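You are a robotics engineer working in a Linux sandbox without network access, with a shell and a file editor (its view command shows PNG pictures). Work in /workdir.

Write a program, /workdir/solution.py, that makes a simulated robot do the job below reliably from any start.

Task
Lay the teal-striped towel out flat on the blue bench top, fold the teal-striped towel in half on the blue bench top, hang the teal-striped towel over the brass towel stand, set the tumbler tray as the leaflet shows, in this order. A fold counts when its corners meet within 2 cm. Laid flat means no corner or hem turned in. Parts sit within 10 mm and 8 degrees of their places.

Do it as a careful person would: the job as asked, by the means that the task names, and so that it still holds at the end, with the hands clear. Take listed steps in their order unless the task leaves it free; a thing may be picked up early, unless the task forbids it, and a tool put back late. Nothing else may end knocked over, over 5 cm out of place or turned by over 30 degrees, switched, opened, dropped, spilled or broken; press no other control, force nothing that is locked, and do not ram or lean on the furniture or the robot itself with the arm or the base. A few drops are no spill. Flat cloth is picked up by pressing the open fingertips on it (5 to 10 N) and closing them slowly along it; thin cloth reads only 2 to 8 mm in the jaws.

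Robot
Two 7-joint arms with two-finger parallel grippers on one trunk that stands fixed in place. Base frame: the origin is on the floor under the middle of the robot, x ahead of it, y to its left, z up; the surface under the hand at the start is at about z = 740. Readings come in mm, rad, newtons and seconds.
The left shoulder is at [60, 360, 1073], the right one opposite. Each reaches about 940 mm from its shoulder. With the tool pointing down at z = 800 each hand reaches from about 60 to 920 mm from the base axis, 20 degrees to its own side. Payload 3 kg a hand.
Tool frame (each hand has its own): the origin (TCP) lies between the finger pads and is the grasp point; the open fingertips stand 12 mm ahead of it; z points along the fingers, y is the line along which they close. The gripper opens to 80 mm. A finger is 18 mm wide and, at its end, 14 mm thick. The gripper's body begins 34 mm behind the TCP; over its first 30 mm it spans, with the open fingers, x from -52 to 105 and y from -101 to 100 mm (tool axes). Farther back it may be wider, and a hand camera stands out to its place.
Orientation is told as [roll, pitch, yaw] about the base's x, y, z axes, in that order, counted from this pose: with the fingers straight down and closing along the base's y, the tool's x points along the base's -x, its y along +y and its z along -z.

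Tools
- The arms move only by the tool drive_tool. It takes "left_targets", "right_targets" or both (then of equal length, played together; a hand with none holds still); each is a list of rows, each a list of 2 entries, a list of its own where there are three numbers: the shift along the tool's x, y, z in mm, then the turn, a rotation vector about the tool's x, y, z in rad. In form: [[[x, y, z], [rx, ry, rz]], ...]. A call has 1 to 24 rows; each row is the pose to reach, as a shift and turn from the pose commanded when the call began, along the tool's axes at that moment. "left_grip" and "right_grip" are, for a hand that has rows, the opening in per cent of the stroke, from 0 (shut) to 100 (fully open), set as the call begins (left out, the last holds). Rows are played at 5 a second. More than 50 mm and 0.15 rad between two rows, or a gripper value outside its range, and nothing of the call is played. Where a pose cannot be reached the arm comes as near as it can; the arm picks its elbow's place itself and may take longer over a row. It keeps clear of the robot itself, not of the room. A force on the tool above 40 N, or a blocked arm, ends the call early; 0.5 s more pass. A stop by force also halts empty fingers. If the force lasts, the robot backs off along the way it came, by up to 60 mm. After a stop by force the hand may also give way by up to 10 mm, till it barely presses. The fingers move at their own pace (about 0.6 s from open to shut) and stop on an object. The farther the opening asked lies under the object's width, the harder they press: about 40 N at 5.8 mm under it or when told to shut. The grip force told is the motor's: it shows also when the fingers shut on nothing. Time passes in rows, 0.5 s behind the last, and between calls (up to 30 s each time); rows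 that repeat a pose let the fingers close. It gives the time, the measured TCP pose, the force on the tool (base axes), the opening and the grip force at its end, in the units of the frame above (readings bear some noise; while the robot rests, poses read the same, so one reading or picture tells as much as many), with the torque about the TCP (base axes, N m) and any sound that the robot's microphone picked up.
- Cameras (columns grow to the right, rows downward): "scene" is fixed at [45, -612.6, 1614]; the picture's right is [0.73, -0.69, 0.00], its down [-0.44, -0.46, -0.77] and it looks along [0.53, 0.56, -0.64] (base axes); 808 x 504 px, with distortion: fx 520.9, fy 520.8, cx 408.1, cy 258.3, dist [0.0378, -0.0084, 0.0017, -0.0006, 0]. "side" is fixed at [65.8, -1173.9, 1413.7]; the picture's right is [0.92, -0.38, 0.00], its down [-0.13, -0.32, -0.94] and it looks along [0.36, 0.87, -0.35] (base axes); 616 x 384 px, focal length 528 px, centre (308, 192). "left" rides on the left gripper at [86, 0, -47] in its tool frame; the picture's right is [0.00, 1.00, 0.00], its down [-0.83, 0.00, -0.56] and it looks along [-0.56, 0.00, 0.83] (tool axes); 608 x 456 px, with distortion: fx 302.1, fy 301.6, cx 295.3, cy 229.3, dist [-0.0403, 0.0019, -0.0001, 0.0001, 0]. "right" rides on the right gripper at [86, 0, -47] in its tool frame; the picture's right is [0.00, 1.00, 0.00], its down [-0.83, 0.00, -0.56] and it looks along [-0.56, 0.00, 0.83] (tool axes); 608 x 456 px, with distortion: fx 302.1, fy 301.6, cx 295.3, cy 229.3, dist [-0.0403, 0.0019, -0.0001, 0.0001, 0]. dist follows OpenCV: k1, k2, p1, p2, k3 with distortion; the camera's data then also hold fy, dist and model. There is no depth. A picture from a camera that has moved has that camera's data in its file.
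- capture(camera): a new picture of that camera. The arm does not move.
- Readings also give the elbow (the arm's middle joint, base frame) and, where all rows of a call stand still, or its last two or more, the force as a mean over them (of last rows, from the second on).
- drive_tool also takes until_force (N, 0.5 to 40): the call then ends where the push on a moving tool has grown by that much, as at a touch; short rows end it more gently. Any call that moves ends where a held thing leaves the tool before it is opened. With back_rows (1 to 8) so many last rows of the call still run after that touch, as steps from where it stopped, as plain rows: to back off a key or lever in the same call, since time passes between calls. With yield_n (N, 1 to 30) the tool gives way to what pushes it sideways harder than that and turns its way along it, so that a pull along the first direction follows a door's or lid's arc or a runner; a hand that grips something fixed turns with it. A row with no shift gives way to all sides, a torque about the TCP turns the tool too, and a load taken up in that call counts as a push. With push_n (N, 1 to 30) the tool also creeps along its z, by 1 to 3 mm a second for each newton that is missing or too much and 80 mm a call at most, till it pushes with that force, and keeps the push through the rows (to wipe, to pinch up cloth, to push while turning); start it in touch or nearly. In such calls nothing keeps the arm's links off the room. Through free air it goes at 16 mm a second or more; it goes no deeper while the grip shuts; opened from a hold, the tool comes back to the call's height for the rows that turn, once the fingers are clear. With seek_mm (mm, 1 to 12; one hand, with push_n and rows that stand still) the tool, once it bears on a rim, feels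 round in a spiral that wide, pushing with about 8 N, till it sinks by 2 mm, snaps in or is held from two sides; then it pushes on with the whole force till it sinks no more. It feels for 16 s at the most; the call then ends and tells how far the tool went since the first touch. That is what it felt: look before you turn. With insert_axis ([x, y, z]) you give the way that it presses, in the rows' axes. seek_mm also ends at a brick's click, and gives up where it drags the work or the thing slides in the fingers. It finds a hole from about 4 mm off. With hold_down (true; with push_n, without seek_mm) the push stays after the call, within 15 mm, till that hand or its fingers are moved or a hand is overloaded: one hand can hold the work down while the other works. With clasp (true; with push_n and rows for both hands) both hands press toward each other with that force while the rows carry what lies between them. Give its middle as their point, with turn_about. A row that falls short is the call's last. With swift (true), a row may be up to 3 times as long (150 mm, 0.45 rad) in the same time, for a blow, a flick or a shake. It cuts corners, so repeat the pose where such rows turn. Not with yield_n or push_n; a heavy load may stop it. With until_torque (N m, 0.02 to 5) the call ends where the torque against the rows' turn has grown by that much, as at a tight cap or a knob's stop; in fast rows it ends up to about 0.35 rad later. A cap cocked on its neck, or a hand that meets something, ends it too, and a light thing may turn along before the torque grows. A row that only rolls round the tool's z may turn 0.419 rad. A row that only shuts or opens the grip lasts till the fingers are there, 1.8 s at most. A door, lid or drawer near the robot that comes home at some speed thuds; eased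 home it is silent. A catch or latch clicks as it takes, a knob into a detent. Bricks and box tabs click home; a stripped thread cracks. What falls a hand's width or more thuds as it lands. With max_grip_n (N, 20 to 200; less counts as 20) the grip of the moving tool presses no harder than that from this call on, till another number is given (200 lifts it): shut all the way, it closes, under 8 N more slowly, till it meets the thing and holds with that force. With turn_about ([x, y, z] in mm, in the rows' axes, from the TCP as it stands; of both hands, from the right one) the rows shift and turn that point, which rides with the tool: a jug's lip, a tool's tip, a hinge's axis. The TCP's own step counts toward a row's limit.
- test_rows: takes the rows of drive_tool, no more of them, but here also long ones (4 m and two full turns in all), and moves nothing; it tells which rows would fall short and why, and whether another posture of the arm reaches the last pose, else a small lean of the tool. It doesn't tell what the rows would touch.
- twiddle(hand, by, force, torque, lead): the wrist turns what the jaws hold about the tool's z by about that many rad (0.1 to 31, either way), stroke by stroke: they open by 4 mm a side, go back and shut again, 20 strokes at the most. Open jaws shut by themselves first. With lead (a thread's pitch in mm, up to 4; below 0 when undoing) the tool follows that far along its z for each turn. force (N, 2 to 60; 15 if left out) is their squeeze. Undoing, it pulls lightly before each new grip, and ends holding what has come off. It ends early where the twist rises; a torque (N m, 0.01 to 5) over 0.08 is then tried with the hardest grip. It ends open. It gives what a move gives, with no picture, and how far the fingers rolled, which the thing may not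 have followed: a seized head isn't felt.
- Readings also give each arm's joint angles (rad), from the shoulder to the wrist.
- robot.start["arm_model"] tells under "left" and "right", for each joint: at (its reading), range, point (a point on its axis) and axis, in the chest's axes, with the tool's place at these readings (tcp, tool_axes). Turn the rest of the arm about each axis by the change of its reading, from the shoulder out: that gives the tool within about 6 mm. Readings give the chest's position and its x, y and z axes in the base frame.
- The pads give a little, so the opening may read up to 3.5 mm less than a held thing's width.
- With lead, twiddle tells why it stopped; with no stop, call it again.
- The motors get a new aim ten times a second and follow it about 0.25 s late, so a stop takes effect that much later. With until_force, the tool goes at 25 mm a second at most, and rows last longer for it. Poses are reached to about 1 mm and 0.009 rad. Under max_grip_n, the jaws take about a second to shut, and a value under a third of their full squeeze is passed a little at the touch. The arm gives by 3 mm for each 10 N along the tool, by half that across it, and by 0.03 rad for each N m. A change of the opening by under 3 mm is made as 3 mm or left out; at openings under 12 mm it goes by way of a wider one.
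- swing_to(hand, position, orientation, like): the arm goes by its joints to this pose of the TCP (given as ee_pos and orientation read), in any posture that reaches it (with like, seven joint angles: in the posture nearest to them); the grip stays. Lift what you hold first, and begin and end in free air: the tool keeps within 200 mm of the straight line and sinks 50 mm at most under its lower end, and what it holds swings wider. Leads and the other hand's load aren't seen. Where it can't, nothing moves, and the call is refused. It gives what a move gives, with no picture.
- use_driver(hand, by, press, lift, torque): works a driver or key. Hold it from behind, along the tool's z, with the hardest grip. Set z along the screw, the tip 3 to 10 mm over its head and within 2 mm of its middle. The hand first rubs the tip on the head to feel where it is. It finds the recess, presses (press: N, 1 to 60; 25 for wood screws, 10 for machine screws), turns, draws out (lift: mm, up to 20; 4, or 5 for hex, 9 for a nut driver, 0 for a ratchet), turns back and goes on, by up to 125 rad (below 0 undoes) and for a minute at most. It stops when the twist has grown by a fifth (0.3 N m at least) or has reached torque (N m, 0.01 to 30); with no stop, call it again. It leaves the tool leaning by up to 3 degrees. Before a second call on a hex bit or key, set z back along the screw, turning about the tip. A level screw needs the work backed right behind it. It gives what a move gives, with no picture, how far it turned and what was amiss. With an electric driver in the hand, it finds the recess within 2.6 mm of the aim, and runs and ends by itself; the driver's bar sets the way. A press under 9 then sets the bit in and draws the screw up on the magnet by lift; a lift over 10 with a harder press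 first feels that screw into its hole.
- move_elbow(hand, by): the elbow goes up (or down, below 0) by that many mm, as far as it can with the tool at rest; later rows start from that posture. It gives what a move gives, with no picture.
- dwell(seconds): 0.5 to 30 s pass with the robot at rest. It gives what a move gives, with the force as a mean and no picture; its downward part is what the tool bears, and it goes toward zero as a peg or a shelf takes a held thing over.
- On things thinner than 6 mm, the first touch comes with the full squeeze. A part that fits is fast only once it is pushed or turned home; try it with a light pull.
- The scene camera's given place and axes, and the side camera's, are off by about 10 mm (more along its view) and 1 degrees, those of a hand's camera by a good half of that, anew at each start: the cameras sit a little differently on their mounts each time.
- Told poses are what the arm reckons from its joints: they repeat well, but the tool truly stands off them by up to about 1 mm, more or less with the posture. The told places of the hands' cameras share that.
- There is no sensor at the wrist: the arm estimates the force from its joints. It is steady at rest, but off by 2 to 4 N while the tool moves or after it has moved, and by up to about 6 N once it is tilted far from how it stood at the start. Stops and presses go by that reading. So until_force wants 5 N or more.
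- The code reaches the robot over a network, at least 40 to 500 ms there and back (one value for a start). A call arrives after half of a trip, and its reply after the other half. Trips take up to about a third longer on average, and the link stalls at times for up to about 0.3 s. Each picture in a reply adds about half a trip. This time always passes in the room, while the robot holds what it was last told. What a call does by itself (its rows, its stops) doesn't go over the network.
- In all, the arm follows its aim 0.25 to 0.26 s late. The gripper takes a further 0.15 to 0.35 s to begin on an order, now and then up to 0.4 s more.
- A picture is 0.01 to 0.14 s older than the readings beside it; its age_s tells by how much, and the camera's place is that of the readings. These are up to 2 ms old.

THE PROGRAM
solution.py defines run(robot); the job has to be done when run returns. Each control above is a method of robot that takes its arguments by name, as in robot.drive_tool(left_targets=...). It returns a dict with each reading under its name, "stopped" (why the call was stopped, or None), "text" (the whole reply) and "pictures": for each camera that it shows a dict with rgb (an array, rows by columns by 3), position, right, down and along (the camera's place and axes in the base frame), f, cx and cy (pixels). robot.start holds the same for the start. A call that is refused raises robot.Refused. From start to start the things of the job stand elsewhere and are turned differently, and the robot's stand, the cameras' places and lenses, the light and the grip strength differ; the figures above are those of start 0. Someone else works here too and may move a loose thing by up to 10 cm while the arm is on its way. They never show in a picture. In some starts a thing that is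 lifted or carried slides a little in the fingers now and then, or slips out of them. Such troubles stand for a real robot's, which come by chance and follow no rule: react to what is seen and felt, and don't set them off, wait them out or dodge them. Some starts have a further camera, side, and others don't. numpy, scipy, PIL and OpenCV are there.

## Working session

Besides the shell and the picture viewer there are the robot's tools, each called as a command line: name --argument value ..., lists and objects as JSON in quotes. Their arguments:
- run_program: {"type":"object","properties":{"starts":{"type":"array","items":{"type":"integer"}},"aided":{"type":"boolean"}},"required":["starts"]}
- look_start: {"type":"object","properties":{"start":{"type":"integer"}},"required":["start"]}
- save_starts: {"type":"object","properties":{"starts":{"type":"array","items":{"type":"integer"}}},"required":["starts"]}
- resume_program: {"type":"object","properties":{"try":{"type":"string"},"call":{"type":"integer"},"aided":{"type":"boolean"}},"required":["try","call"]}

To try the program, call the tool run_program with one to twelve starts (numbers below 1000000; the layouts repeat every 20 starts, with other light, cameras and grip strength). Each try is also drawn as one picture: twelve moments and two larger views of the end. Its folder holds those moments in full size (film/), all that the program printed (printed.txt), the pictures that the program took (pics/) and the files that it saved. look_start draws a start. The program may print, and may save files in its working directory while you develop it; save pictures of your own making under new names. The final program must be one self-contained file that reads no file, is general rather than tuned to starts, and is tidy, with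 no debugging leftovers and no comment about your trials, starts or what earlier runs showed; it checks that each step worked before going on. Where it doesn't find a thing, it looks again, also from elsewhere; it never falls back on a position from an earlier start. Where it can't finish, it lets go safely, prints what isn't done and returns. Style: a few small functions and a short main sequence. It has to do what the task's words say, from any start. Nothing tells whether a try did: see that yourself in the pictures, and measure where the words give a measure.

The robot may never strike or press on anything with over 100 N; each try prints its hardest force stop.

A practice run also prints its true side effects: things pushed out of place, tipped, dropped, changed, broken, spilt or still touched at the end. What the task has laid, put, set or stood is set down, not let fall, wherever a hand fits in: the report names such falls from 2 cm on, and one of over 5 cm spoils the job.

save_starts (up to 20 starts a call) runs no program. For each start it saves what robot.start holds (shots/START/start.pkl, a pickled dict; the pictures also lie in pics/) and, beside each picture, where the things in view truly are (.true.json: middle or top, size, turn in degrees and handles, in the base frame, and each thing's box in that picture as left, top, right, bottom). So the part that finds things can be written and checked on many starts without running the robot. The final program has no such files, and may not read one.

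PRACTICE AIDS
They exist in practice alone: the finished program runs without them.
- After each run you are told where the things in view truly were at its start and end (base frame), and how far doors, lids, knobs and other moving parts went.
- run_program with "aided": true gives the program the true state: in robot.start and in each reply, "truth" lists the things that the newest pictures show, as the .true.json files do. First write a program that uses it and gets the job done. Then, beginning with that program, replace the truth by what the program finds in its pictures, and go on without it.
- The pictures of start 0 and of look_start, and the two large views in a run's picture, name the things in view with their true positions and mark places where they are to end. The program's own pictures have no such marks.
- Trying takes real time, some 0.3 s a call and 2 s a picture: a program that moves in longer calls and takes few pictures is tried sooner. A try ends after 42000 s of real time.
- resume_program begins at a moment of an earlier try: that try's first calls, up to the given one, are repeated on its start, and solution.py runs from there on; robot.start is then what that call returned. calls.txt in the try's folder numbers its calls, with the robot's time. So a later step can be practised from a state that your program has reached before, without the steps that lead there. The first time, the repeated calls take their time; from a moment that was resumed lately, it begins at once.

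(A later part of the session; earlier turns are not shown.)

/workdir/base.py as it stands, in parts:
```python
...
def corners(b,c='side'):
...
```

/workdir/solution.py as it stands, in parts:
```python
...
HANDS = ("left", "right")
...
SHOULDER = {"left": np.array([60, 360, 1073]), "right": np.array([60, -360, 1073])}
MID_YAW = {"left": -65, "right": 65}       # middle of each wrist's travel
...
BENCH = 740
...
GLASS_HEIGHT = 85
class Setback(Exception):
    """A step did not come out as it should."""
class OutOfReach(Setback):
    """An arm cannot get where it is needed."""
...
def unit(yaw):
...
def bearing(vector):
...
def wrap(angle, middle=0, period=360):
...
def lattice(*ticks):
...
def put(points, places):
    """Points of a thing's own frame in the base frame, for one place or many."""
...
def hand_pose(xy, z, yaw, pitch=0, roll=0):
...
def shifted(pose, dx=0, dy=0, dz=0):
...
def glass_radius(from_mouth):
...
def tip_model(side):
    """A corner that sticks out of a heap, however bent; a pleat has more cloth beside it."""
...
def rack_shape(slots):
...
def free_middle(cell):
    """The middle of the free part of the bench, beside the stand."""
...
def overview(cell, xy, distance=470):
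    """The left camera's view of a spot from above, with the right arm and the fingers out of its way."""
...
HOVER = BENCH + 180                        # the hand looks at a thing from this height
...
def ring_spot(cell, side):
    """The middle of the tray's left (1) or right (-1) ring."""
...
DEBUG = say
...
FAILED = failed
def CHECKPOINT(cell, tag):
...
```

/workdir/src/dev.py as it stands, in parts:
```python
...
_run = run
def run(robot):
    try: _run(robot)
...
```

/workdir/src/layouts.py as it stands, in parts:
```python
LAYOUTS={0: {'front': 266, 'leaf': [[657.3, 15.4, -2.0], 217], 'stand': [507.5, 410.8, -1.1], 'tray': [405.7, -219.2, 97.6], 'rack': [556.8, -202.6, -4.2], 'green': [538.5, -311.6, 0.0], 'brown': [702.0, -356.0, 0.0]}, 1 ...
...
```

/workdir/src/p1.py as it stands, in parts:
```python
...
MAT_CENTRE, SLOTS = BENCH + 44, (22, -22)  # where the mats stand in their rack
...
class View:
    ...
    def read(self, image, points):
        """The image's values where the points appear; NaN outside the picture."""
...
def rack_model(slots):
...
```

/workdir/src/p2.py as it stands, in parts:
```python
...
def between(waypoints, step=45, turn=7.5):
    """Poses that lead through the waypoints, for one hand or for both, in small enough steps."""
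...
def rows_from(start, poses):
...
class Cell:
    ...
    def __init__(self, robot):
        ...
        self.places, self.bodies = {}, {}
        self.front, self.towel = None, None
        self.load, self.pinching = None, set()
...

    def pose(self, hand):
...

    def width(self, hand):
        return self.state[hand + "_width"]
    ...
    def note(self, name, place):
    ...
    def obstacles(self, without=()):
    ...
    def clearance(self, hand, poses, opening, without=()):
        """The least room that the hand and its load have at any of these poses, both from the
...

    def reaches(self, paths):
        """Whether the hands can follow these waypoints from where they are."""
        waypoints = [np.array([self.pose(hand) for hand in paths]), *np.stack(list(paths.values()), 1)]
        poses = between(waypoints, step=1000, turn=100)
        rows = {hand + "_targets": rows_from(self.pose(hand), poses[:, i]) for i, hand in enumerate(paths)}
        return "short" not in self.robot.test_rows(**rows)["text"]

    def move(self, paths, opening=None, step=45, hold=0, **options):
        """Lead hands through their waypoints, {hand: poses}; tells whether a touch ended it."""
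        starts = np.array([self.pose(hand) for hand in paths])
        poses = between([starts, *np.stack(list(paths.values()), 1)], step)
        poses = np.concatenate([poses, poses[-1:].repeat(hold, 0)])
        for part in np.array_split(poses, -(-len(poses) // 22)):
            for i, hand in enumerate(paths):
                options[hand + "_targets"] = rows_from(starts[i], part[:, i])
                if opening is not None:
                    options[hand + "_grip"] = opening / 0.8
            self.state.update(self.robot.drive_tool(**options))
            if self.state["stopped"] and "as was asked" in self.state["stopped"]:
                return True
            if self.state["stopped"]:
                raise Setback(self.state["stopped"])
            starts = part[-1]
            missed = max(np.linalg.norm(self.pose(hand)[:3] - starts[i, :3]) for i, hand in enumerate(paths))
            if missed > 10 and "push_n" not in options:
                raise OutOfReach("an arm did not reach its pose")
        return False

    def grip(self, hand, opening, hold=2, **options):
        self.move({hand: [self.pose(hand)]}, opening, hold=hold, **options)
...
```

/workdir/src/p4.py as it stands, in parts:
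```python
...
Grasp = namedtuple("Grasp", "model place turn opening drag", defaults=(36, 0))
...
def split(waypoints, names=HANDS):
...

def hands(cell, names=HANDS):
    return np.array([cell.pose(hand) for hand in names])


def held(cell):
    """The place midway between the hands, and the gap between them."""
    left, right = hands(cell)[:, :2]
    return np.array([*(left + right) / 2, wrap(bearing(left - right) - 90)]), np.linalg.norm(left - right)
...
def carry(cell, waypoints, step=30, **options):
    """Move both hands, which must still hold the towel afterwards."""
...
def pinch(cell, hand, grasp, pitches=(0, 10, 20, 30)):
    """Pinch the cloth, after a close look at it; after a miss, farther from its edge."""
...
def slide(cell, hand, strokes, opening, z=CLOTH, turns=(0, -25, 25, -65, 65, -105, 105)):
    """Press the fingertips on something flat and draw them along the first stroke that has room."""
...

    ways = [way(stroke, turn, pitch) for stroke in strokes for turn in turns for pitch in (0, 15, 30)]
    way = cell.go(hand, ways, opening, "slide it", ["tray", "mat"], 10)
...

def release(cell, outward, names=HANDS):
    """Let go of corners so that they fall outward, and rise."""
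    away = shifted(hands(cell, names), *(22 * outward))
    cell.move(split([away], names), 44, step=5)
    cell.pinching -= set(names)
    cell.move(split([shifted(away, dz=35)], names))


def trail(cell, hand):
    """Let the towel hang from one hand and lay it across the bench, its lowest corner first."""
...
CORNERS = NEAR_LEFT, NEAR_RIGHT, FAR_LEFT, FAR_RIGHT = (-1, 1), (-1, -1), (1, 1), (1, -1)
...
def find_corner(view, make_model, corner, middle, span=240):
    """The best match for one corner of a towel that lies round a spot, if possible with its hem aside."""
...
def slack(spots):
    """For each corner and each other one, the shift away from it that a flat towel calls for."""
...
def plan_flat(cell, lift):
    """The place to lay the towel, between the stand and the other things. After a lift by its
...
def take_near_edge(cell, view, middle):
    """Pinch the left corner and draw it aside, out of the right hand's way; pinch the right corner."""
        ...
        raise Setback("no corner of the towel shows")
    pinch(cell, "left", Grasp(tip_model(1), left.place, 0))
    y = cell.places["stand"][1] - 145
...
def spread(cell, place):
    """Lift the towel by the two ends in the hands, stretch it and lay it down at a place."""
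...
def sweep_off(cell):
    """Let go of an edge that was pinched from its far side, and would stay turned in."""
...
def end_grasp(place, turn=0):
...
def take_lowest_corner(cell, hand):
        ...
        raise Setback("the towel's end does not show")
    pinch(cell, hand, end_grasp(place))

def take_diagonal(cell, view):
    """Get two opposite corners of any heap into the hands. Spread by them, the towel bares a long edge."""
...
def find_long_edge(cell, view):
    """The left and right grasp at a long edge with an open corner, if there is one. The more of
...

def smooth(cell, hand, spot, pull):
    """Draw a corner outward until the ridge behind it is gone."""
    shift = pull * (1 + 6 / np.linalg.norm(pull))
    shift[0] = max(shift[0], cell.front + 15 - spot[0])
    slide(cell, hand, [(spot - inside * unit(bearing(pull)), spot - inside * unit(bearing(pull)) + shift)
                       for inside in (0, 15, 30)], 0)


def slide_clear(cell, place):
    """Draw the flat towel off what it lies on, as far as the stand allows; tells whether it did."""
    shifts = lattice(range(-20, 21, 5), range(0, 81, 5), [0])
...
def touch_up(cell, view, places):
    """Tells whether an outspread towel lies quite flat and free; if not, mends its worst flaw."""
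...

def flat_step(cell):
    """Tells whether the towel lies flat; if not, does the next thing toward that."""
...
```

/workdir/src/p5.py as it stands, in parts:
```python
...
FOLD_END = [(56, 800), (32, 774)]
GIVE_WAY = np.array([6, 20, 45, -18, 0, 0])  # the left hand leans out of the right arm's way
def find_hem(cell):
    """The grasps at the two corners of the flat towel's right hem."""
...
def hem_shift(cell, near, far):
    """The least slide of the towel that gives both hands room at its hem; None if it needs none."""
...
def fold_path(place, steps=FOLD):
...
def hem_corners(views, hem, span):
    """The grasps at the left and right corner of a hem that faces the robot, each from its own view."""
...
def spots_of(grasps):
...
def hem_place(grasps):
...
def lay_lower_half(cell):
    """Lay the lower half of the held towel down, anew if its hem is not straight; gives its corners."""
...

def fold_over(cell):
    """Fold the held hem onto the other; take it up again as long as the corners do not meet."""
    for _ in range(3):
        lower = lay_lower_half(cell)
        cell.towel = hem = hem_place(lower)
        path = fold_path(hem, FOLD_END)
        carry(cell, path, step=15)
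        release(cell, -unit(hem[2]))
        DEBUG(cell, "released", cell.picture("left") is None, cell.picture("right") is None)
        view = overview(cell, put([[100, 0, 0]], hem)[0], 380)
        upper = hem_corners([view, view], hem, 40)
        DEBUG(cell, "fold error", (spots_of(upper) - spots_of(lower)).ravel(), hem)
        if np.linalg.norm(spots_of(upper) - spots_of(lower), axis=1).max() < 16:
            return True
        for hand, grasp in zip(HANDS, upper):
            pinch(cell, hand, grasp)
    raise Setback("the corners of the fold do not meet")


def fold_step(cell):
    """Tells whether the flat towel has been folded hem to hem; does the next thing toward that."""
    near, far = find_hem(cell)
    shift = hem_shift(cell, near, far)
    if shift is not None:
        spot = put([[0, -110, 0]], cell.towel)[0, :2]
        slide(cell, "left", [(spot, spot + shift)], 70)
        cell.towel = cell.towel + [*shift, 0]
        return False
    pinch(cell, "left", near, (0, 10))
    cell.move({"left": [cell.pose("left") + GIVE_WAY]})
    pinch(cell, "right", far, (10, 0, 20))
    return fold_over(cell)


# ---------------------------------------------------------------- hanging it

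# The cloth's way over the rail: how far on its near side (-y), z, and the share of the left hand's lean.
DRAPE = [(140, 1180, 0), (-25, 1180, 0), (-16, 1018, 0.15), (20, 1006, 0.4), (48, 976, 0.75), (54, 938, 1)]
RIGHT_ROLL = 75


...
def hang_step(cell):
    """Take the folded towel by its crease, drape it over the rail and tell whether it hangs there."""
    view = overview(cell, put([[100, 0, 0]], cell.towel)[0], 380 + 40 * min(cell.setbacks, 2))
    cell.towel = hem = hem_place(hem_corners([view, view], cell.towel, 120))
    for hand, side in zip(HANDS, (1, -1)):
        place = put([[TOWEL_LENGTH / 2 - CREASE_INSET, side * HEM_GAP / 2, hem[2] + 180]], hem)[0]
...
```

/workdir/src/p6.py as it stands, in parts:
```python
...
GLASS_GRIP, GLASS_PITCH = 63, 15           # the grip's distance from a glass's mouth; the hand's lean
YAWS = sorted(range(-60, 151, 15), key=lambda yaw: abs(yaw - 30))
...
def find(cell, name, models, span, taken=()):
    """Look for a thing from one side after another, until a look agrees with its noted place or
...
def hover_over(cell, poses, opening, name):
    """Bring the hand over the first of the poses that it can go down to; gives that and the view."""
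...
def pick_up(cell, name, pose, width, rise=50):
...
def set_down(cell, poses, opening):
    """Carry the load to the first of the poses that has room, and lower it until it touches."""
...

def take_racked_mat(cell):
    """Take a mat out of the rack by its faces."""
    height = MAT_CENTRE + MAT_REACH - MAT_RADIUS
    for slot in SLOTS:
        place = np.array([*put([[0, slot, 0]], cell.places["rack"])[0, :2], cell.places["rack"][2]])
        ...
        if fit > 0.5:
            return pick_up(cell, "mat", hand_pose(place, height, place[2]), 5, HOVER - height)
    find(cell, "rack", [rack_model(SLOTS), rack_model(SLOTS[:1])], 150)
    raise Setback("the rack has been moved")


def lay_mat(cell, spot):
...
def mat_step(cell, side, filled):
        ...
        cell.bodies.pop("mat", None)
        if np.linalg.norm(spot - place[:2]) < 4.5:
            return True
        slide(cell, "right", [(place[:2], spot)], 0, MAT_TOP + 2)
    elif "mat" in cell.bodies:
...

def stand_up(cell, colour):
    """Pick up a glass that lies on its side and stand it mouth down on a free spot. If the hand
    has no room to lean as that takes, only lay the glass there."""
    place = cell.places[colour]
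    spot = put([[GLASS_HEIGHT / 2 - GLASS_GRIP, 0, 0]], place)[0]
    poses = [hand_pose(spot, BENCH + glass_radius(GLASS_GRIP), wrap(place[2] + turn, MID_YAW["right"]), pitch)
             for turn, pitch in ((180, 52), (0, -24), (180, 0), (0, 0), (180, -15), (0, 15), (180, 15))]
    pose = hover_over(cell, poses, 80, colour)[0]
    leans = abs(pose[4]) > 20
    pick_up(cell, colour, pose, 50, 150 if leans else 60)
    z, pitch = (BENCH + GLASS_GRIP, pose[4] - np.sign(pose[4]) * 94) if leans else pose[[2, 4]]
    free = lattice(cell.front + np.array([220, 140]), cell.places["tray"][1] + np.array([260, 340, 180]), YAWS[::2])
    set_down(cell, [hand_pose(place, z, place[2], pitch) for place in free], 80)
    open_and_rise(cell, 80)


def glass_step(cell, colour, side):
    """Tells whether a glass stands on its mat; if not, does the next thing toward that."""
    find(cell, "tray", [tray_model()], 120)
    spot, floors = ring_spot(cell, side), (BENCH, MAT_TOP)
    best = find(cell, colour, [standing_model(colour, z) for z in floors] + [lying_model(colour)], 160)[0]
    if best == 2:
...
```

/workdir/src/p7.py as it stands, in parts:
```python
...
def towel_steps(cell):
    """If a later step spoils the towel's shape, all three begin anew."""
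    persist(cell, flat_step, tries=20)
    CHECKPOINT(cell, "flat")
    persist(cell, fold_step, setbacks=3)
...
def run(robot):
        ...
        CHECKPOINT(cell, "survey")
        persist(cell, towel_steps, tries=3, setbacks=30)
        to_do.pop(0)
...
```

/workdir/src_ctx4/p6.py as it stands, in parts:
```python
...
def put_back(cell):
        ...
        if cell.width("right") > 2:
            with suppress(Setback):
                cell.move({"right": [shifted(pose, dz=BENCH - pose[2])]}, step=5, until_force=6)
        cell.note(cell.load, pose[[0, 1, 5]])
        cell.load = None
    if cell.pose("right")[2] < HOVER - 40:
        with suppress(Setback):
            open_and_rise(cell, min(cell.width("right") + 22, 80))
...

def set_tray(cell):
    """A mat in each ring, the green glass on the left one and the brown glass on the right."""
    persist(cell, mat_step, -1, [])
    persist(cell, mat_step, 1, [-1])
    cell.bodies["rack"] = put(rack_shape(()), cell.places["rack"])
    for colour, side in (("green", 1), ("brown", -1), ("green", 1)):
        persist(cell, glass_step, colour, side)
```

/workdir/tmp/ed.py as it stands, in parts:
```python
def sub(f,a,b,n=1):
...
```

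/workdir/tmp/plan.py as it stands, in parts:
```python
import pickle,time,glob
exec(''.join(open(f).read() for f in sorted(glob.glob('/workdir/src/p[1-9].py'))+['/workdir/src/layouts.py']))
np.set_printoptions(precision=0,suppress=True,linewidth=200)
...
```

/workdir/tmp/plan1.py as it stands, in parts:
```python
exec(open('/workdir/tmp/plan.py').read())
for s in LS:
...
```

View /workdir/runs/060_start409/film.png

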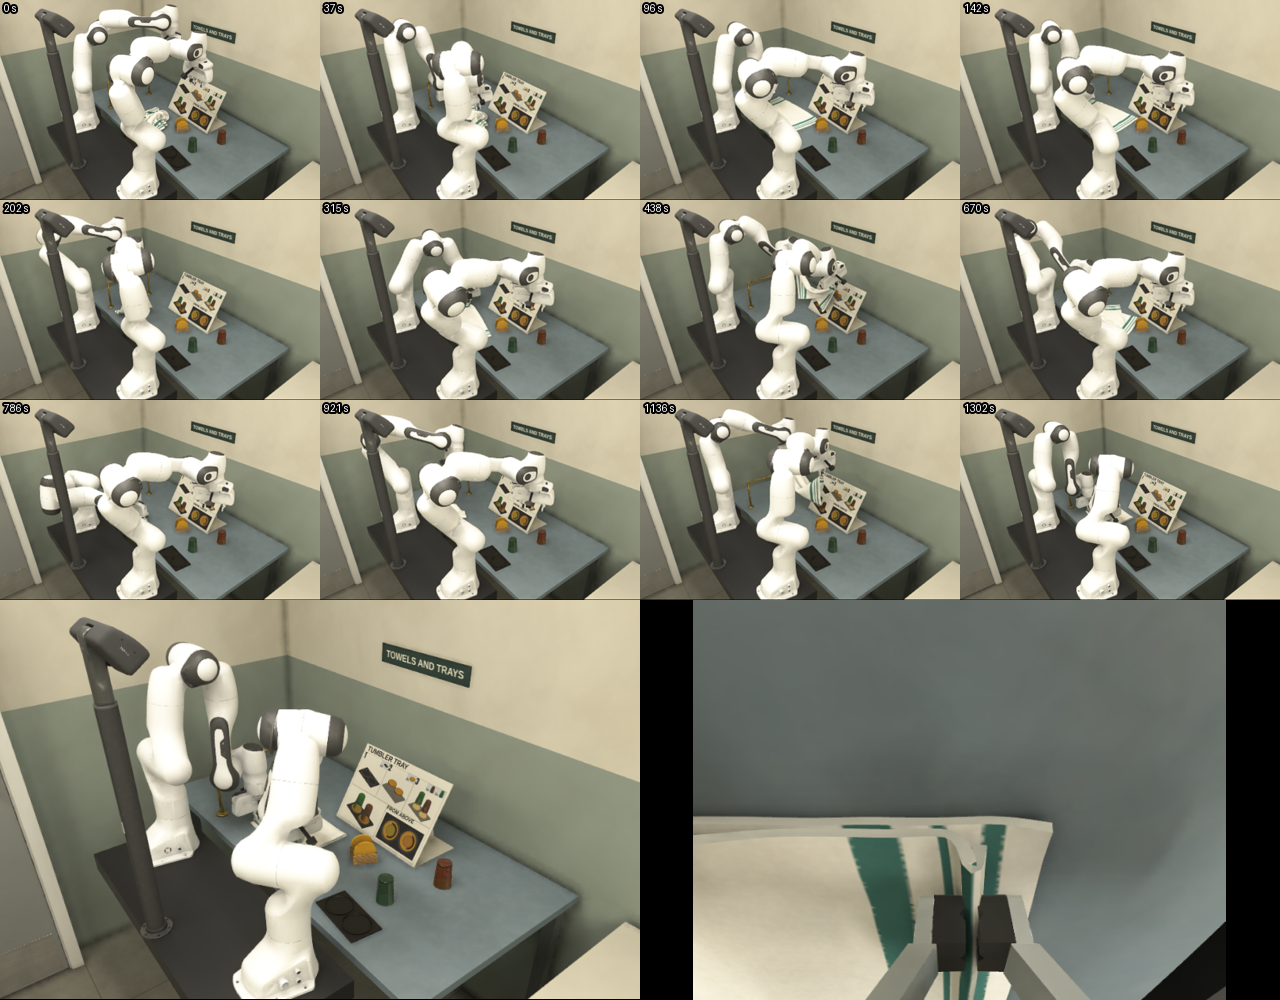

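```bash
cd /workdir && python3 -c "
exec(open('src/layouts.py').read().split('def layout')[0])
for k,v in LAYOUTS.items(): print(k,v)
"; ./f.sh 060_start409 200 | grep -v "locate\|posture\| edge -\?1 " | tail -30; ./f.sh 060_start405 200 | grep -v "posture" | head -40
```

```text
0 {'front': 266, 'leaf': [[657.3, 15.4, -2.0], 217], 'stand': [507.5, 410.8, -1.1], 'tray': [405.7, -219.2, 97.6], 'rack': [556.8, -202.6, -4.2], 'green': [538.5, -311.6, 0.0], 'brown': [702.0, -356.0, 0.0]}
1 {'front': 364, 'leaf': [[798.6, -119.4, -0.5], 212], 'stand': [609.2, 411.0, -0.4], 'tray': [478.6, -162.1, 84.7], 'rack': [718.3, -201.9, 20.0], 'green': [738.4, -303.4, 0.0], 'brown': [655.6, -332.2, 0.0]}
2 {'front': 316, 'leaf': [[756.2, -27.0, 1.0], 210], 'stand': [559.2, 359.7, -0.2], 'tray': [424.0, -335.4, 80.0], 'rack': [686.3, -341.6, -0.5], 'green': [564.6, -385.0, 0.0], 'brown': [660.6, -439.6, 0.0]}
3 {'front': 464, 'leaf': [[926.1, -35.0, -5.5], 215], 'stand': [709.7, 410.3, -0.2], 'tray': [546.8, -312.3, 84.7], 'rack': [828.6, -218.2, -18.3], 'green': [675.3, -286.8, 0.0], 'brown': [716.4, -383.2, 0.0]}
4 {'front': 314, 'leaf': [[791.8, -42.9, 0.5], 220], 'stand': [559.7, 459.0, 0.3], 'tray': [429.4, -274.8, 83.6], 'rack': [601.0, -227.5, 19.0], 'green': [561.6, -377.0, 0.0], 'brown': [699.0, -377.9, 0.0]}
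5 {'front': 218, 'leaf': [[607.7, -170.1, 5.0], 222], 'stand': [457.0, 260.1, -0.6], 'tray': [321.4, -376.5, 85.3], 'rack': [450.0, -353.2, 29.3], 'green': [350.6, -560.5, 0.0], 'brown': [624.9, -445.4, 0.0]}
6 {'front': 214, 'leaf': [[611.0, -103.8, -14.0], 225], 'stand': [457.7, 261.9, -0.6], 'tray': [328.5, -586.2, 68.7], 'rack': [395.6, -346.1, -18.3], 'green': [464.7, -537.3, 0.0], 'brown': [640.8, -543.0, 0.0]}
7 {'front': 266, 'leaf': [[711.1, -55.2, 10.5], 217], 'stand': [506.9, 359.7, -0.6], 'tray': [391.2, -383.2, 99.1], 'rack': [595.6, -273.5, 19.0], 'green': [521.7, -414.5, 0.0], 'brown': [711.1, -422.6, 0.0]}
8 {'front': 216, 'leaf': [[633.0, -167.3, -5.5], 221], 'stand': [456.0, 361.1, -1.1], 'tray': [333.7, -438.9, 73.9], 'rack': [527.4, -282.7, -30.3], 'green': [466.2, -458.1, 0.0], 'brown': [600.7, -479.7, 0.0]}
9 {'front': 216, 'leaf': [[615.2, -30.9, -0.5], 220], 'stand': [463.3, 460.2, 1.7], 'tray': [304.7, -293.5, 83.7], 'rack': [523.9, -101.5, -27.4], 'green': [437.8, -308.0, 0.0], 'brown': [630.9, -360.2, 0.0]}
10 {'front': 216, 'leaf': [[672.5, -264.6, -6.5], 222], 'stand': [460.6, 261.7, -0.2], 'tray': [309.0, -568.0, 105.3], 'rack': [530.6, -371.5, 6.9], 'green': [522.0, -462.7, 0.0], 'brown': [567.5, -574.7, 0.0]}
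11 {'front': 216, 'leaf': [[650.9, -144.0, 9.0], 221], 'stand': [456.7, 460.8, -1.5], 'tray': [307.0, -230.4, 87.7], 'rack': [485.3, -128.8, 23.0], 'green': [518.2, -254.8, 0.0], 'brown': [500.6, -357.3, 0.0]}
12 {'front': 316, 'leaf': [[663.2, -85.0, 4.0], 223], 'stand': [558.9, 460.3, -0.5], 'tray': [407.1, -258.2, 84.7], 'rack': [552.2, -162.3, -23.3], 'green': [589.2, -266.6, 0.0], 'brown': [685.4, -383.1, 0.0]}
13 {'front': 368, 'leaf': [[805.0, -57.7, -11.5], 229], 'stand': [609.3, 410.7, -0.4], 'tray': [468.4, -295.9, 55.3], 'rack': [628.1, -200.0, 0.0], 'green': [650.8, -302.2, 0.0], 'brown': [692.1, -407.1, 0.0]}
14 {'front': 366, 'leaf': [[784.3, 0.9, 7.0], 217], 'stand': [608.6, 409.6, -0.3], 'tray': [455.0, -319.1, 102.9], 'rack': [675.7, -244.0, 21.9], 'green': [611.9, -421.0, 0.0], 'brown': [726.1, -402.9, 0.0]}
15 {'front': 316, 'leaf': [[715.5, -224.3, 0.0], 207], 'stand': [557.3, 360.0, -0.2], 'tray': [423.7, -277.2, 102.0], 'rack': [623.1, -314.1, -8.3], 'green': [563.7, -488.3, 0.0], 'brown': [659.4, -411.0, 0.0]}
16 {'front': 266, 'leaf': [[705.4, 26.6, -11.0], 224], 'stand': [508.0, 410.7, -0.6], 'tray': [382.0, -366.3, 73.0], 'rack': [594.6, -194.8, -18.8], 'green': [632.1, -310.3, 0.0], 'brown': [585.0, -423.5, 0.0]}
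17 {'front': 316, 'leaf': [[716.3, 39.6, -11.5], 221], 'stand': [560.8, 456.2, 1.2], 'tray': [427.7, -151.7, 69.6], 'rack': [573.2, -201.1, -2.0], 'green': [477.3, -335.2, 0.0], 'brown': [734.6, -372.5, 0.0]}
18 {'front': 266, 'leaf': [[685.5, -53.9, -18.0], 217], 'stand': [506.8, 411.2, -0.9], 'tray': [386.3, -281.0, 78.5], 'rack': [551.4, -215.4, -12.3], 'green': [519.2, -350.0, 0.0], 'brown': [625.6, -417.0, 0.0]}
19 {'front': 216, 'leaf': [[657.7, -309.8, -5.5], 218], 'stand': [457.1, 310.5, -0.9], 'tray': [342.1, -442.4, 94.7], 'rack': [483.1, -307.1, -1.5], 'green': [451.1, -444.3, 0.0], 'brown': [586.3, -483.3, 0.0]}
[1074.9] trail left L [380. 308. 839. 0. 0. -90.] 4.0 R [ 420. -449. 1120. 0. -0. 32.] 80.0 
[1093.5] pinch right L [380. 308. 840. 0. -0. -90.] 4.0 R [386. 51. 755. -0. -0. 110.] 5.2 
[1099.5] put_down L [357. 308. 808. 0. 0. -90.] 44.0 R [386. 51. 755. -0. -0. 110.] 5.0 
[1117.1] trail right L [ 421. 451. 1120. -0. 0. -32.] 80.0 R [380. -8. 839. 0. -0. 90.] 2.8 
[1131.4] pinch left L [432. 336. 756. -0. 0. -60.] 3.8 R [380. -8. 839. 0. -0. 90.] 2.8 
[1145.5] spread L [366. 356. 772. -0. 25. -90.] 3.6 R [366. -85. 771. -1. -0. 90.] 2.5 
[1155.5] flat [0.45, 0.79, 0.79, 0.85] [166. 106. 178. 178.] [420. 315. 385. -92. 564. 269. 574. 8.]
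[1155.5] plan_flat edge [438. 170. 0.] L [ 377. 136. 1126. -0. 2. 0.] 0.0 R [ 420. -451. 1119. 0. 0. 32.] 80.0 
[1171.0] pinch left L [564. 266. 756. 0. 0. -85.] 3.8 R [ 420. -451. 1119. 0. 0. 32.] 80.0 
[1182.1] pinch right L [564. 266. 756. 0. 0. -85.] 3.7 R [391. -86. 759. -0. 0. 32.] 4.6 
[1195.7] spread L [334. 375. 773. 0. 38. -90.] 3.2 R [336. -35. 772. -1. -0. 90.] 4.1 
[1209.5] flat [0.79, 0.84, 0.77, 0.83] [15. 15. 12. 3.] [303. 388. 304. -37. 556. 393. 560. -49.]
[1209.5] blunt [3. 9. 3. 3.]
[1218.7] slide right L [ 345. 169. 1125. 0. 2. 0.] 0.0 R [304. -58. 853. 0. 0. 65.] 0.0 
[1218.7] smooth right L [ 345. 169. 1125. 0. 2. 0.] 0.0 R [304. -58. 853. 0. 0. 65.] 0.0 
[1223.2] flat [0.85, 0.91, 0.78, 0.81] [6. 2. 5. 6.] [302. 384. 303. -56. 556. 390. 558. -50.]
[1223.2] blunt [3. 2. 3. 3.]
[1233.1] slide left L [473. 362. 844. 0. 30. -65.] 69.8 R [ 421. -449. 1121. -0. 0. 33.] 79.9 
[1238.0] flat [0.82, 0.92, 0.74, 0.85] [8. 5. 6. 8.] [321. 413. 306. -26. 573. 412. 559. -29.]
[1238.0] blunt [5. 2. 4. 2.]
[1238.0] CHECKPOINT flat
[1241.6] hem_shift [-28. 100.] L [ 361. 33. 1079. 0. 2. 0.] 0.0 R [ 419. -450. 1120. 0. -0. 32.] 79.9 
[1251.7] slide left L [405. 185. 852. -0. 0. -65.] 70.2 R [ 420. -450. 1120. 0. -0. 32.] 79.9 
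[1255.8] hem_shift L [ 333. 133. 1079. 0. 2. -0.] 0.0 R [ 420. -450. 1120. 0. 0. 33.] 79.9 
[1265.1] pinch left L [287. 88. 756. -0. -0. 0.] 3.8 R [ 420. -450. 1120. 0. 0. 33.] 79.9 
[1282.0] pinch right L [292. 108. 799. -18. -0. 0.] 3.7 R [504. 51. 758. -1. 20. 172.] 4.2 
[1282.0] plan_fold [320. 185. 0.] L [292. 108. 799. -18. -0. 0.] 3.7 R [504. 51. 758. -1. 20. 172.] 4.2 
[1299.1] lower [320. 185. 0.] [328. 186. -0.] [4. 3.] 254.0
 try: _run(robot)
RuntimeError: dev time limit
[ 11.4] CHECKPOINT survey
 locate teal [ 380. 51. -102.] 240 -> [338. -7.8 -90.2] 0.90
 locate teal [ 380. -149. 78.] 240 -> [ 328.6 -213. 61.9] 0.89
 locate teal [ 380. 51. -102.] 240 -> [ 564.2 -48.7 -128.3] 0.77
 locate teal [ 380. -149. 78.] 240 -> [ 324.7 -208.6 55.3] 0.47
 locate teal [ 380. -149. 78.] 240 -> [ 324.7 -208.4 54.5] 0.47
[ 21.3] flat [0.9, 0.89, 0.77, 0.47] [309. 252. 223. 309.] [ 338. -8. 329. -213. 564. -49. 325. -208.]
 locate teal [ 338. -438. 90.] 120 -> [0. 0. 0.] 0.00
 locate striped [ 338. -438. 90.] 120 -> [0. 0. 0.] 0.00
[ 21.3] edge 1 [337. -8. -90.] 0.92 0.00 0.00 0.04 616 0
 locate teal [ 308. -394. 55.] 120 -> [0. 0. 0.] 0.00
 locate striped [ 308. -394. 55.] 120 -> [ 375.7 -261.9 79.7] 0.25
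[ 21.3] edge 1 [ 557. -44. -125.] 0.41 0.00 0.25 0.67 165 0
 locate teal [849. 210. 222.] 120 -> [0. 0. 0.] 0.00
 locate striped [849. 210. 222.] 120 -> [0. 0. 0.] 0.00
[ 21.3] edge 1 [530. -79. 42.] 0.45 0.00 0.00 0.38 0 0
 locate teal [365. 212. 268.] 120 -> [0. 0. 0.] 0.00
 locate striped [365. 212. 268.] 120 -> [0. 0. 0.] 0.00
[ 21.3] edge 1 [ 346. -217. 88.] 0.38 0.00 0.00 0.07 376 0
 locate teal [ 284. -375. 49.] 120 -> [ 328.5 -222.6 4.6] 0.29
 locate striped [ 284. -375. 49.] 120 -> [ 377.4 -229.7 14.4] 0.65
[ 21.3] edge -1 [ 565. -49. -131.] 0.65 0.29 0.65 0.83 165 92
 locate teal [ 267. -410. 67.] 120 -> [0. 0. 0.] 0.00
 locate striped [ 267. -410. 67.] 120 -> [0. 0. 0.] 0.00
[ 21.3] edge -1 [ 435. -14. -113.] 0.52 0.00 0.00 0.17 616 0
 locate teal [526. 170. 243.] 120 -> [0. 0. 0.] 0.00
 locate striped [526. 170. 243.] 120 -> [0. 0. 0.] 0.00
[ 21.3] edge -1 [ 329. -212. 63.] 0.77 0.00 0.00 0.05 376 0
 locate teal [376. 326. 264.] 120 -> [0. 0. 0.] 0.00
 locate striped [376. 326. 264.] 120 -> [0. 0. 0.] 0.00
[ 21.3] edge -1 [ 333. -102. 84.] 0.41 0.00 0.00 0.07 616 0
[ 21.3] plan_flat edge [406. -29. 0.] L [ 335. -48. 1134. 0. 9. 0.] 0.0 R [ 420. -450. 1119. 0. 0. 33.] 80.0 
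 locate striped [ 565. -49. -131.] 30 -> [ 560.7 -49.3 -133.8] 0.79
[ 36.9] pinch left L [ 554. -54. 758. -0. 30. -154.] 3.9 R [ 420. -450. 1120. 0. 0. 33.] 80.0 
 locate striped [ 377. -230. 14.] 30 -> [ 378.8 -228.3 39.5] 0.77
 locate striped [ 379. -228. 40.] 30 -> [ 377.5 -227.7 39.5] 0.77
[ 53.3] pinch right L [ 554. -55. 758. 0. 30. -154.] 3.9 R [ 378. -228. 756. 0. 0. 39.] 6.2 
[ 72.5] spread L [303. 189. 772. 0. 45. -90.] 3.7 R [ 303. -247. 772. -0. 22. 90.] 4.8 
 locate teal [ 406. 71. -102.] 240 -> [267.3 209.7 -67.7] 0.85
 locate teal [ 406. -129. 78.] 240 -> [ 272.6 -238.4 69. ] 0.55
```

```bash
cd /workdir && cp -r src src_ctx9
cat > make.sh <<'E'
#!/bin/bash
# make.sh [dev tail files...]; without arguments: the final program
cd /workdir
if [ $# = 0 ]; then cat src/p[1-9].py | grep -v '^ *\(DEBUG\|FAILED\|CHECKPOINT\)(' > solution.py; else cat src/p[1-9].py "$@" > solution.py; fi
python3 -m pyflakes solution.py 2>/dev/null; python3 -c "import ast;ast.parse(open('solution.py').read())"; wc -l solution.py
E
cat > tmp/e1.py <<'E'
exec(open('/workdir/tmp/ed.py').read())
between_('p2.py','    def reaches(self, paths):','    def grip(self, hand','''    def reaches(self, paths):
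        """Whether the hands can follow these waypoints from where they are."""
        poses = between([self.poses(paths), *np.stack(list(paths.values()), 1)], step=1000, turn=100)
        return "short" not in self.robot.test_rows(**self.rows(paths, poses))["text"]

    def rows(self, names, poses):
        return {hand + "_targets": rows_from(self.pose(hand), poses[:, i]) for i, hand in enumerate(names)}

    def move(self, paths, opening=None, step=45, hold=0, **options):
        """Lead hands through their waypoints, {hand: poses}; tells whether a touch ended it."""
        poses = between([self.poses(paths), *np.stack(list(paths.values()), 1)], step)
        poses = np.concatenate([poses, poses[-1:].repeat(hold, 0)])
        if opening is not None:
            options.update({hand + "_grip": opening / 0.8 for hand in paths})
        for part in np.array_split(poses, -(-len(poses) // 22)):
            catch_up = between([self.poses(paths), part[0]], 48, 8)
            if len(catch_up) > 3:
                break
            self.state.update(self.robot.drive_tool(**self.rows(paths, np.r_[catch_up, part[1:]]), **options))
            if self.state["stopped"] and "as was asked" in self.state["stopped"]:
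                return True
            if self.state["stopped"]:
                raise Setback(self.state["stopped"])
        missed = np.linalg.norm((self.poses(paths) - poses[-1])[:, :3], axis=1).max()
        if missed > 10 and "push_n" not in options:
            raise OutOfReach("an arm did not reach its pose")
        return False

''')
sub('p2.py','''    def width(self, hand):''','''    def poses(self, names=HANDS):
        return np.array([self.pose(hand) for hand in names])

    def width(self, hand):''')
sub('p4.py','''def hands(cell, names=HANDS):
    return np.array([cell.pose(hand) for hand in names])


''','')
import re
for f in ('p4.py','p5.py'):
    p=open('/workdir/src/'+f).read(); p=p.replace('hands(cell, names)','cell.poses(names)').replace('hands(cell)','cell.poses()'); open('/workdir/src/'+f,'w').write(p)
sub('p4.py','''for turn in turns for pitch in (0, 15, 30)]''','''for turn in turns for pitch in (0, 15, 30, 42)]''')
sub('p4.py','''def release(cell, outward, names=HANDS):''','''def pinch_loose(cell, hand, grasp):
    """Pinch cloth that lies loosely; where the hand has no room for that, draw it clear first."""
    for _ in range(2):
        with suppress(OutOfReach):
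            return pinch(cell, hand, grasp)
        shift = 50 * unit(bearing(free_middle(cell) + [40, 0, 0] - grasp.place))
        spots = put([[along, 0, 0] for along in (0, 25, 50)], grasp.place)[:, :2]
        slide(cell, hand, [(spot, spot + shift) for spot in spots], 0)
        grasp = grasp._replace(place=grasp.place + [*shift, 0])
    pinch(cell, hand, grasp)


def release(cell, outward, names=HANDS):''')
sub('p4.py','''    cell.move(split([away], names), 44, step=5)
    cell.pinching -= set(names)
    cell.move(split([shifted(away, dz=35)], names))
''','''    cell.pinching -= set(names)
    with suppress(OutOfReach):
        cell.move(split([away], names), 44, step=5)
        cell.move(split([shifted(away, dz=35)], names))
''')
sub('p4.py','pinch(cell, "left", Grasp(tip_model(1)','pinch_loose(cell, "left", Grasp(tip_model(1)')
sub('p4.py','    pinch(cell, hand, end_grasp(place))','    pinch_loose(cell, hand, end_grasp(place))')
between_('p4.py','def smooth(cell','def slide_clear','''def smooth(cell, hand, spot, pull):
    """Draw a corner outward until the ridge behind it is gone, pressing as near it as there is room."""
    shift, along = pull * (1 + 6 / np.linalg.norm(pull)), unit(bearing(pull))
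    shift[0] = max(shift[0], cell.front + 15 - spot[0])
    aside = unit(wrap(bearing(pull) + 90, bearing(cell.towel[:2] - spot), 180))
    starts = [spot + off * aside - back * along for off in (0, 25, 50, 80) for back in (0, 15, 30, 60)]
    slide(cell, hand, [(start, start + shift) for start in starts], 0)


''')
between_('p4.py','def flat_step(cell):',None,'''def lay_anew(cell, view):
    """Lift the towel and lay it down: an untouched heap by its two near corners, any other by a
    long edge or, if none shows or that has not helped, by a diagonal."""
    untouched = not cell.lifts and cell.setbacks < 2
    edge = not untouched and cell.lifts[-2:] != ["edge", "edge"] and find_long_edge(cell, view)
    lift = "corners" if untouched else "edge" if edge else "diagonal"
    place, cell.touch_ups = plan_flat(cell, lift), 0
    if untouched:
        take_near_edge(cell, view, cell.towel)
    cell.lifts.append(lift)
    if lift == "diagonal":
        take_diagonal(cell, view)
    for hand, grasp in zip(HANDS, edge or ()):
        pinch_loose(cell, hand, grasp)
    cell.towel = place
    spread(cell, place)
    return sweep_off(cell) if edge else release(cell, -unit(0))


def flat_step(cell):
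    """Tells whether the towel lies flat; if not, does the next thing toward that."""
    view = overview(cell, cell.towel)
    places, fits = map(np.array, zip(*(find_corner(view, corner_model, corner, cell.towel) for corner in CORNERS)))
    short = np.linalg.norm(slack(places[:, :2]), axis=2).max()
    DEBUG(cell, 'flat', np.round(fits, 2).tolist(), np.linalg.norm(slack(places[:, :2]), axis=2).max(1), places[:, :2].ravel())
    if fits.min() > 0.45 and short < (90 if cell.touch_ups < 6 else 10):
        cell.touch_ups += 1
        with suppress(OutOfReach):
            return touch_up(cell, view, places)
    return lay_anew(cell, view)
''')
between_('p5.py','def fold_over(cell):','# ---------------------------------------------------------------- hanging it','''def fold_over(cell):
    """Fold the held hem onto the other, whose corners are noted before they get covered."""
    cell.lower_corners = None
    lower = lay_lower_half(cell)
    cell.towel = hem_place(lower)
    carry(cell, fold_path(cell.towel, FOLD_END), step=15)
    cell.lower_corners = spots_of(lower)
    release(cell, -unit(cell.towel[2]))


def upper_corners(cell):
    """A view of the folded towel, and the grasps at its two upper corners."""
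    view = overview(cell, put([[100, 0, 0]], cell.towel)[0], 380 + 40 * (cell.setbacks % 3))
    return view, hem_corners([view, view], cell.towel, 120)


def check_fold(cell):
    """Tells whether the corners of the fold meet; if not, folds it anew."""
    upper = upper_corners(cell)[1]
    DEBUG(cell, "fold error", (spots_of(upper) - cell.lower_corners).ravel(), cell.towel)
    if np.linalg.norm(spots_of(upper) - cell.lower_corners, axis=1).max() < 16:
        return True
    for hand, grasp in zip(HANDS, upper):
        pinch(cell, hand, grasp)
    return fold_over(cell)


def fold_step(cell):
    """Tells whether the towel lies folded hem to hem; if not, does the next thing toward that."""
    if cell.lower_corners is not None:
        return check_fold(cell)
    near, far = find_hem(cell)
    shift = hem_shift(cell, near, far)
    if shift is not None:
        spot = put([[0, -110, 0]], cell.towel)[0, :2]
        cell.towel = cell.towel + [*shift, 0]
        return slide(cell, "left", [(spot, spot + shift)], 70)
    pinch(cell, "left", near, (0, 10))
    cell.move({"left": [cell.pose("left") + GIVE_WAY]})
    pinch(cell, "right", far, (10, 0, 20))
    return fold_over(cell)


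''')
sub('p5.py','''    view = overview(cell, put([[100, 0, 0]], cell.towel)[0], 380 + 40 * min(cell.setbacks, 2))
    cell.towel = hem = hem_place(hem_corners([view, view], cell.towel, 120))
''','''    view, upper = upper_corners(cell)
    cell.towel = hem = hem_place(upper)
''')
sub('p2.py','self.front, self.towel = None, None','self.front, self.towel, self.lower_corners = None, None, None')
sub('p7.py','''    persist(cell, flat_step, tries=20)
''','''    cell.lower_corners = None
    persist(cell, flat_step, tries=20)
''')
sub('p7.py','persist(cell, towel_steps, tries=3, setbacks=30)','persist(cell, towel_steps, tries=5, setbacks=40)')
E
python3 tmp/e1.py && ./make.sh && cat > tmp/t7.py <<'E'
exec(open('/workdir/tmp/plan.py').read())
rng=np.random.default_rng(0)
def grip(place,from_mouth,turn,pitch):
    spot = put([[GLASS_HEIGHT / 2 - from_mouth, 0, 0]], place)[0]
    return hand_pose(spot, BENCH + glass_radius(from_mouth), wrap(place[2] + turn, MID_YAW["right"]), pitch)
sets={'right':[(63,180,52),(63,0,-24)],'old':[(63,t,p) for t,p in ((180, 0), (0, 0), (180, -15), (0, 15), (180, 15))],
 'new':list(itertools.product((42,63,22),(180,0),(0,15,-15,30,45,58))),'new2':list(itertools.product((12,75),(180,0),(0,15,-15,30,45,58)))}
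cnt={}; bad=[]
for s in range(20):
  for col in ('green','brown'):
    c=mk(s); c.bodies["rack"] = put(rack_shape(()), c.places["rack"])
    if col=='brown': c.note('green',np.array([*ring_spot(c,1),0]))
    k=0
    while k<8:
        place=np.array([*(c.places[col][:2]+rng.uniform(20,90)*unit(rng.uniform(0,360))),rng.uniform(0,360)])
        body=put(lattice((-30,0,30),[0],[BENCH+27]),place)
        if np.linalg.norm(c.obstacles([col])[:,None]-body,axis=2).min()<29: continue
        k+=1
        def room(o,op):
            p=grip(place,*o); az=bearing(p[:2]-SHOULDER['right'][:2])
            if not -115<p[5]-az<205: return -99
            return c.clearance('right',between([shifted(p,dz=HOVER-p[2]),p],25),op,[col])
        for op,name in [(80,n) for n in sets]+[(68,'new')]:
            if any(room(o,op)>=3 for o in sets[name]): key=name+str(op); break
        else: key='none'; bad.append((s,col,place))
        cnt[key]=cnt.get(key,0)+1
print(cnt); print(bad)
E
time python3 tmp/t7.py
```

```text
1607 solution.py
{'right80': 159, 'old80': 98, 'new80': 31, 'new280': 10, 'none': 22}
[(1, 'green', array([ 684., -283.,  335.])), (1, 'green', array([ 736., -326.,  221.])), (1, 'green', array([ 752., -324.,   24.])), (1, 'green', array([ 698., -285.,  348.])), (1, 'green', array([ 672., -264.,  299.])), (1, 'green', array([ 725., -288.,   28.])), (1, 'green', array([ 770., -379.,  240.])), (2, 'green', array([ 597., -393.,  288.])), (3, 'green', array([ 697., -312.,  203.])), (4, 'green', array([ 584., -321.,  351.])), (10, 'green', array([ 584., -514.,  184.])), (10, 'green', array([ 547., -509.,  189.])), (11, 'green', array([ 535., -196.,  220.])), (12, 'green', array([ 557., -260.,  357.])), (12, 'green', array([ 606., -300.,  232.])), (12, 'green', array([ 639., -252.,  291.])),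 (12, 'brown', array([ 651., -318.,  308.])), (14, 'green', array([ 655., -380.,  231.])), (16, 'green', array([ 670., -261.,   19.])), (19, 'green', array([ 526., -441.,  222.])), (19, 'green', array([ 500., -406.,  213.])), (19, 'green', array([ 528., -401.,   51.]))]
real	0m10.047s
user	0m9.918s
sys	0m0.082s
```

```bash
cd /workdir && cat > tmp/e2.py <<'E'
exec(open('/workdir/tmp/ed.py').read())
between_('p6.py','def stand_up(cell, colour):','def glass_step','''def stand_up(cell, colour):
    """Pick up a glass that lies on its side and stand it mouth down on a free spot. If the hand
    has no room to lean as that takes, only lay the glass there."""
    def grip_pose(from_mouth, turn, pitch):
        spot = put([[GLASS_HEIGHT / 2 - from_mouth, 0, BENCH + glass_radius(from_mouth)]], cell.places[colour])[0]
        return hand_pose(spot, spot[2], wrap(cell.places[colour][2] + turn, MID_YAW["right"]), pitch)

    upright = {52: -42, -24: 70}           # the hand's pitch with the glass lying, and with it standing
    others = itertools.product((42, 63, 22, 75, 12), (180, 0), (0, 15, -15, 30, 45, 58))
    poses = [grip_pose(*grip) for grip in [(GLASS_GRIP, 180, 52), (GLASS_GRIP, 0, -24), *others]]
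    pose = hover_over(cell, poses, 80, colour)[0]
    z, pitch = pose[[2, 4]]
    pick_up(cell, colour, pose, 2 * (z - BENCH), 150 if pitch in upright else 60)
    if pitch in upright:
        z, pitch = BENCH + GLASS_GRIP, upright[pitch]
    free = lattice(cell.front + np.array([220, 140]), cell.places["tray"][1] + np.array([260, 340, 180]), YAWS[::2])
    set_down(cell, [hand_pose(place, z, place[2], pitch) for place in free], 80)
    open_and_rise(cell, 80)


''')
sub('p6.py','''    find(cell, "rack", [rack_model(SLOTS), rack_model(SLOTS[:1])], 150)
    raise Setback("the rack has been moved")
''','''    with suppress(Setback):
        find(cell, "rack", [rack_model(SLOTS), rack_model(SLOTS[:1])], 150)
        return False
    cell.note("mat", cell.places.get("mat", cell.places["rack"]))
    raise Setback("the rack shows no mat")
''')
sub('p6.py','''            return pick_up(cell, "mat", hand_pose(place, height, place[2]), 5, HOVER - height)
''','''            pick_up(cell, "mat", hand_pose(place, height, place[2]), 5, HOVER - height)
            return True
''')
sub('p6.py','''    """Take a mat out of the rack by its faces."""''','''    """Take a mat out of the rack by its faces; tells whether it did, or found the rack moved."""''')
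sub('p6.py','''    else:
        take_racked_mat(cell)
        lay_mat(cell, spot)
''','''    elif take_racked_mat(cell):
        lay_mat(cell, spot)
''')
sub('p6.py','''        if np.linalg.norm(spot - place[:2]) < 4.5:
            return True
''','''        cell.touch_ups += 1
        if np.linalg.norm(spot - place[:2]) < (4.5 if cell.touch_ups < 4 else 7):
            return True
''')
between_('p7.py','def set_tray(cell):','def run(robot)','''def set_tray(cell):
    """A mat in each ring, the green glass on the left one and the brown glass on the right."""
    for side, filled in ((-1, []), (1, [-1])):
        cell.touch_ups = 0
        persist(cell, mat_step, side, filled, tries=14, setbacks=7)
    cell.bodies["rack"] = put(rack_shape(()), cell.places["rack"])
    with suppress(Setback):                # the brown glass may have to make room first
        persist(cell, glass_step, "green", 1)
    persist(cell, glass_step, "brown", -1)
    persist(cell, glass_step, "green", 1)


''')
E
python3 tmp/e2.py && ./make.sh src/dev.py src/t_job.py; grep -n "" runs/060_start409/calls.txt | sed -n 1,90p | cut -c1-100 | awk 'NR%3==0'
```

```text
1713 solution.py
3:3 2.3 s drive_tool
6:6 5.3 s drive_tool
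9:9 9.4 s drive_tool
12:12 13.8 s capture
15:15 16.0 s test_rows
18:18 19.7 s test_rows
21:21 24.6 s capture
24:24 29.1 s drive_tool
27:27 34.2 s test_rows
30:30 37.6 s test_rows
33:33 40.4 s drive_tool
36:36 50.5 s drive_tool
39:39 60.6 s drive_tool
42:42 68.2 s drive_tool
45:45 71.7 s test_rows
48:48 77.5 s drive_tool
51:51 81.0 s test_rows
54:54 85.9 s drive_tool
57:57 95.5 s drive_tool
60:60 98.6 s drive_tool
63:63 100.1 s drive_tool
66:66 103.6 s drive_tool
69:69 107.1 s test_rows
72:72 112.2 s drive_tool
75:75 118.0 s drive_tool
78:78 127.5 s drive_tool
81:81 137.1 s drive_tool
84:84 141.9 s drive_tool
87:87 146.6 s capture
90:90 151.4 s test_rows
```

```bash
cd /workdir && python3 - <<'E'
exec(open('/workdir/tmp/ed.py').read())
sub('p6.py','cell.places.get("mat", cell.places["rack"])','cell.places["rack"]')
E
./make.sh src/dev.py src/t_job.py; cp solution.py tmp/sol_061.py
```

```text
1713 solution.py
```

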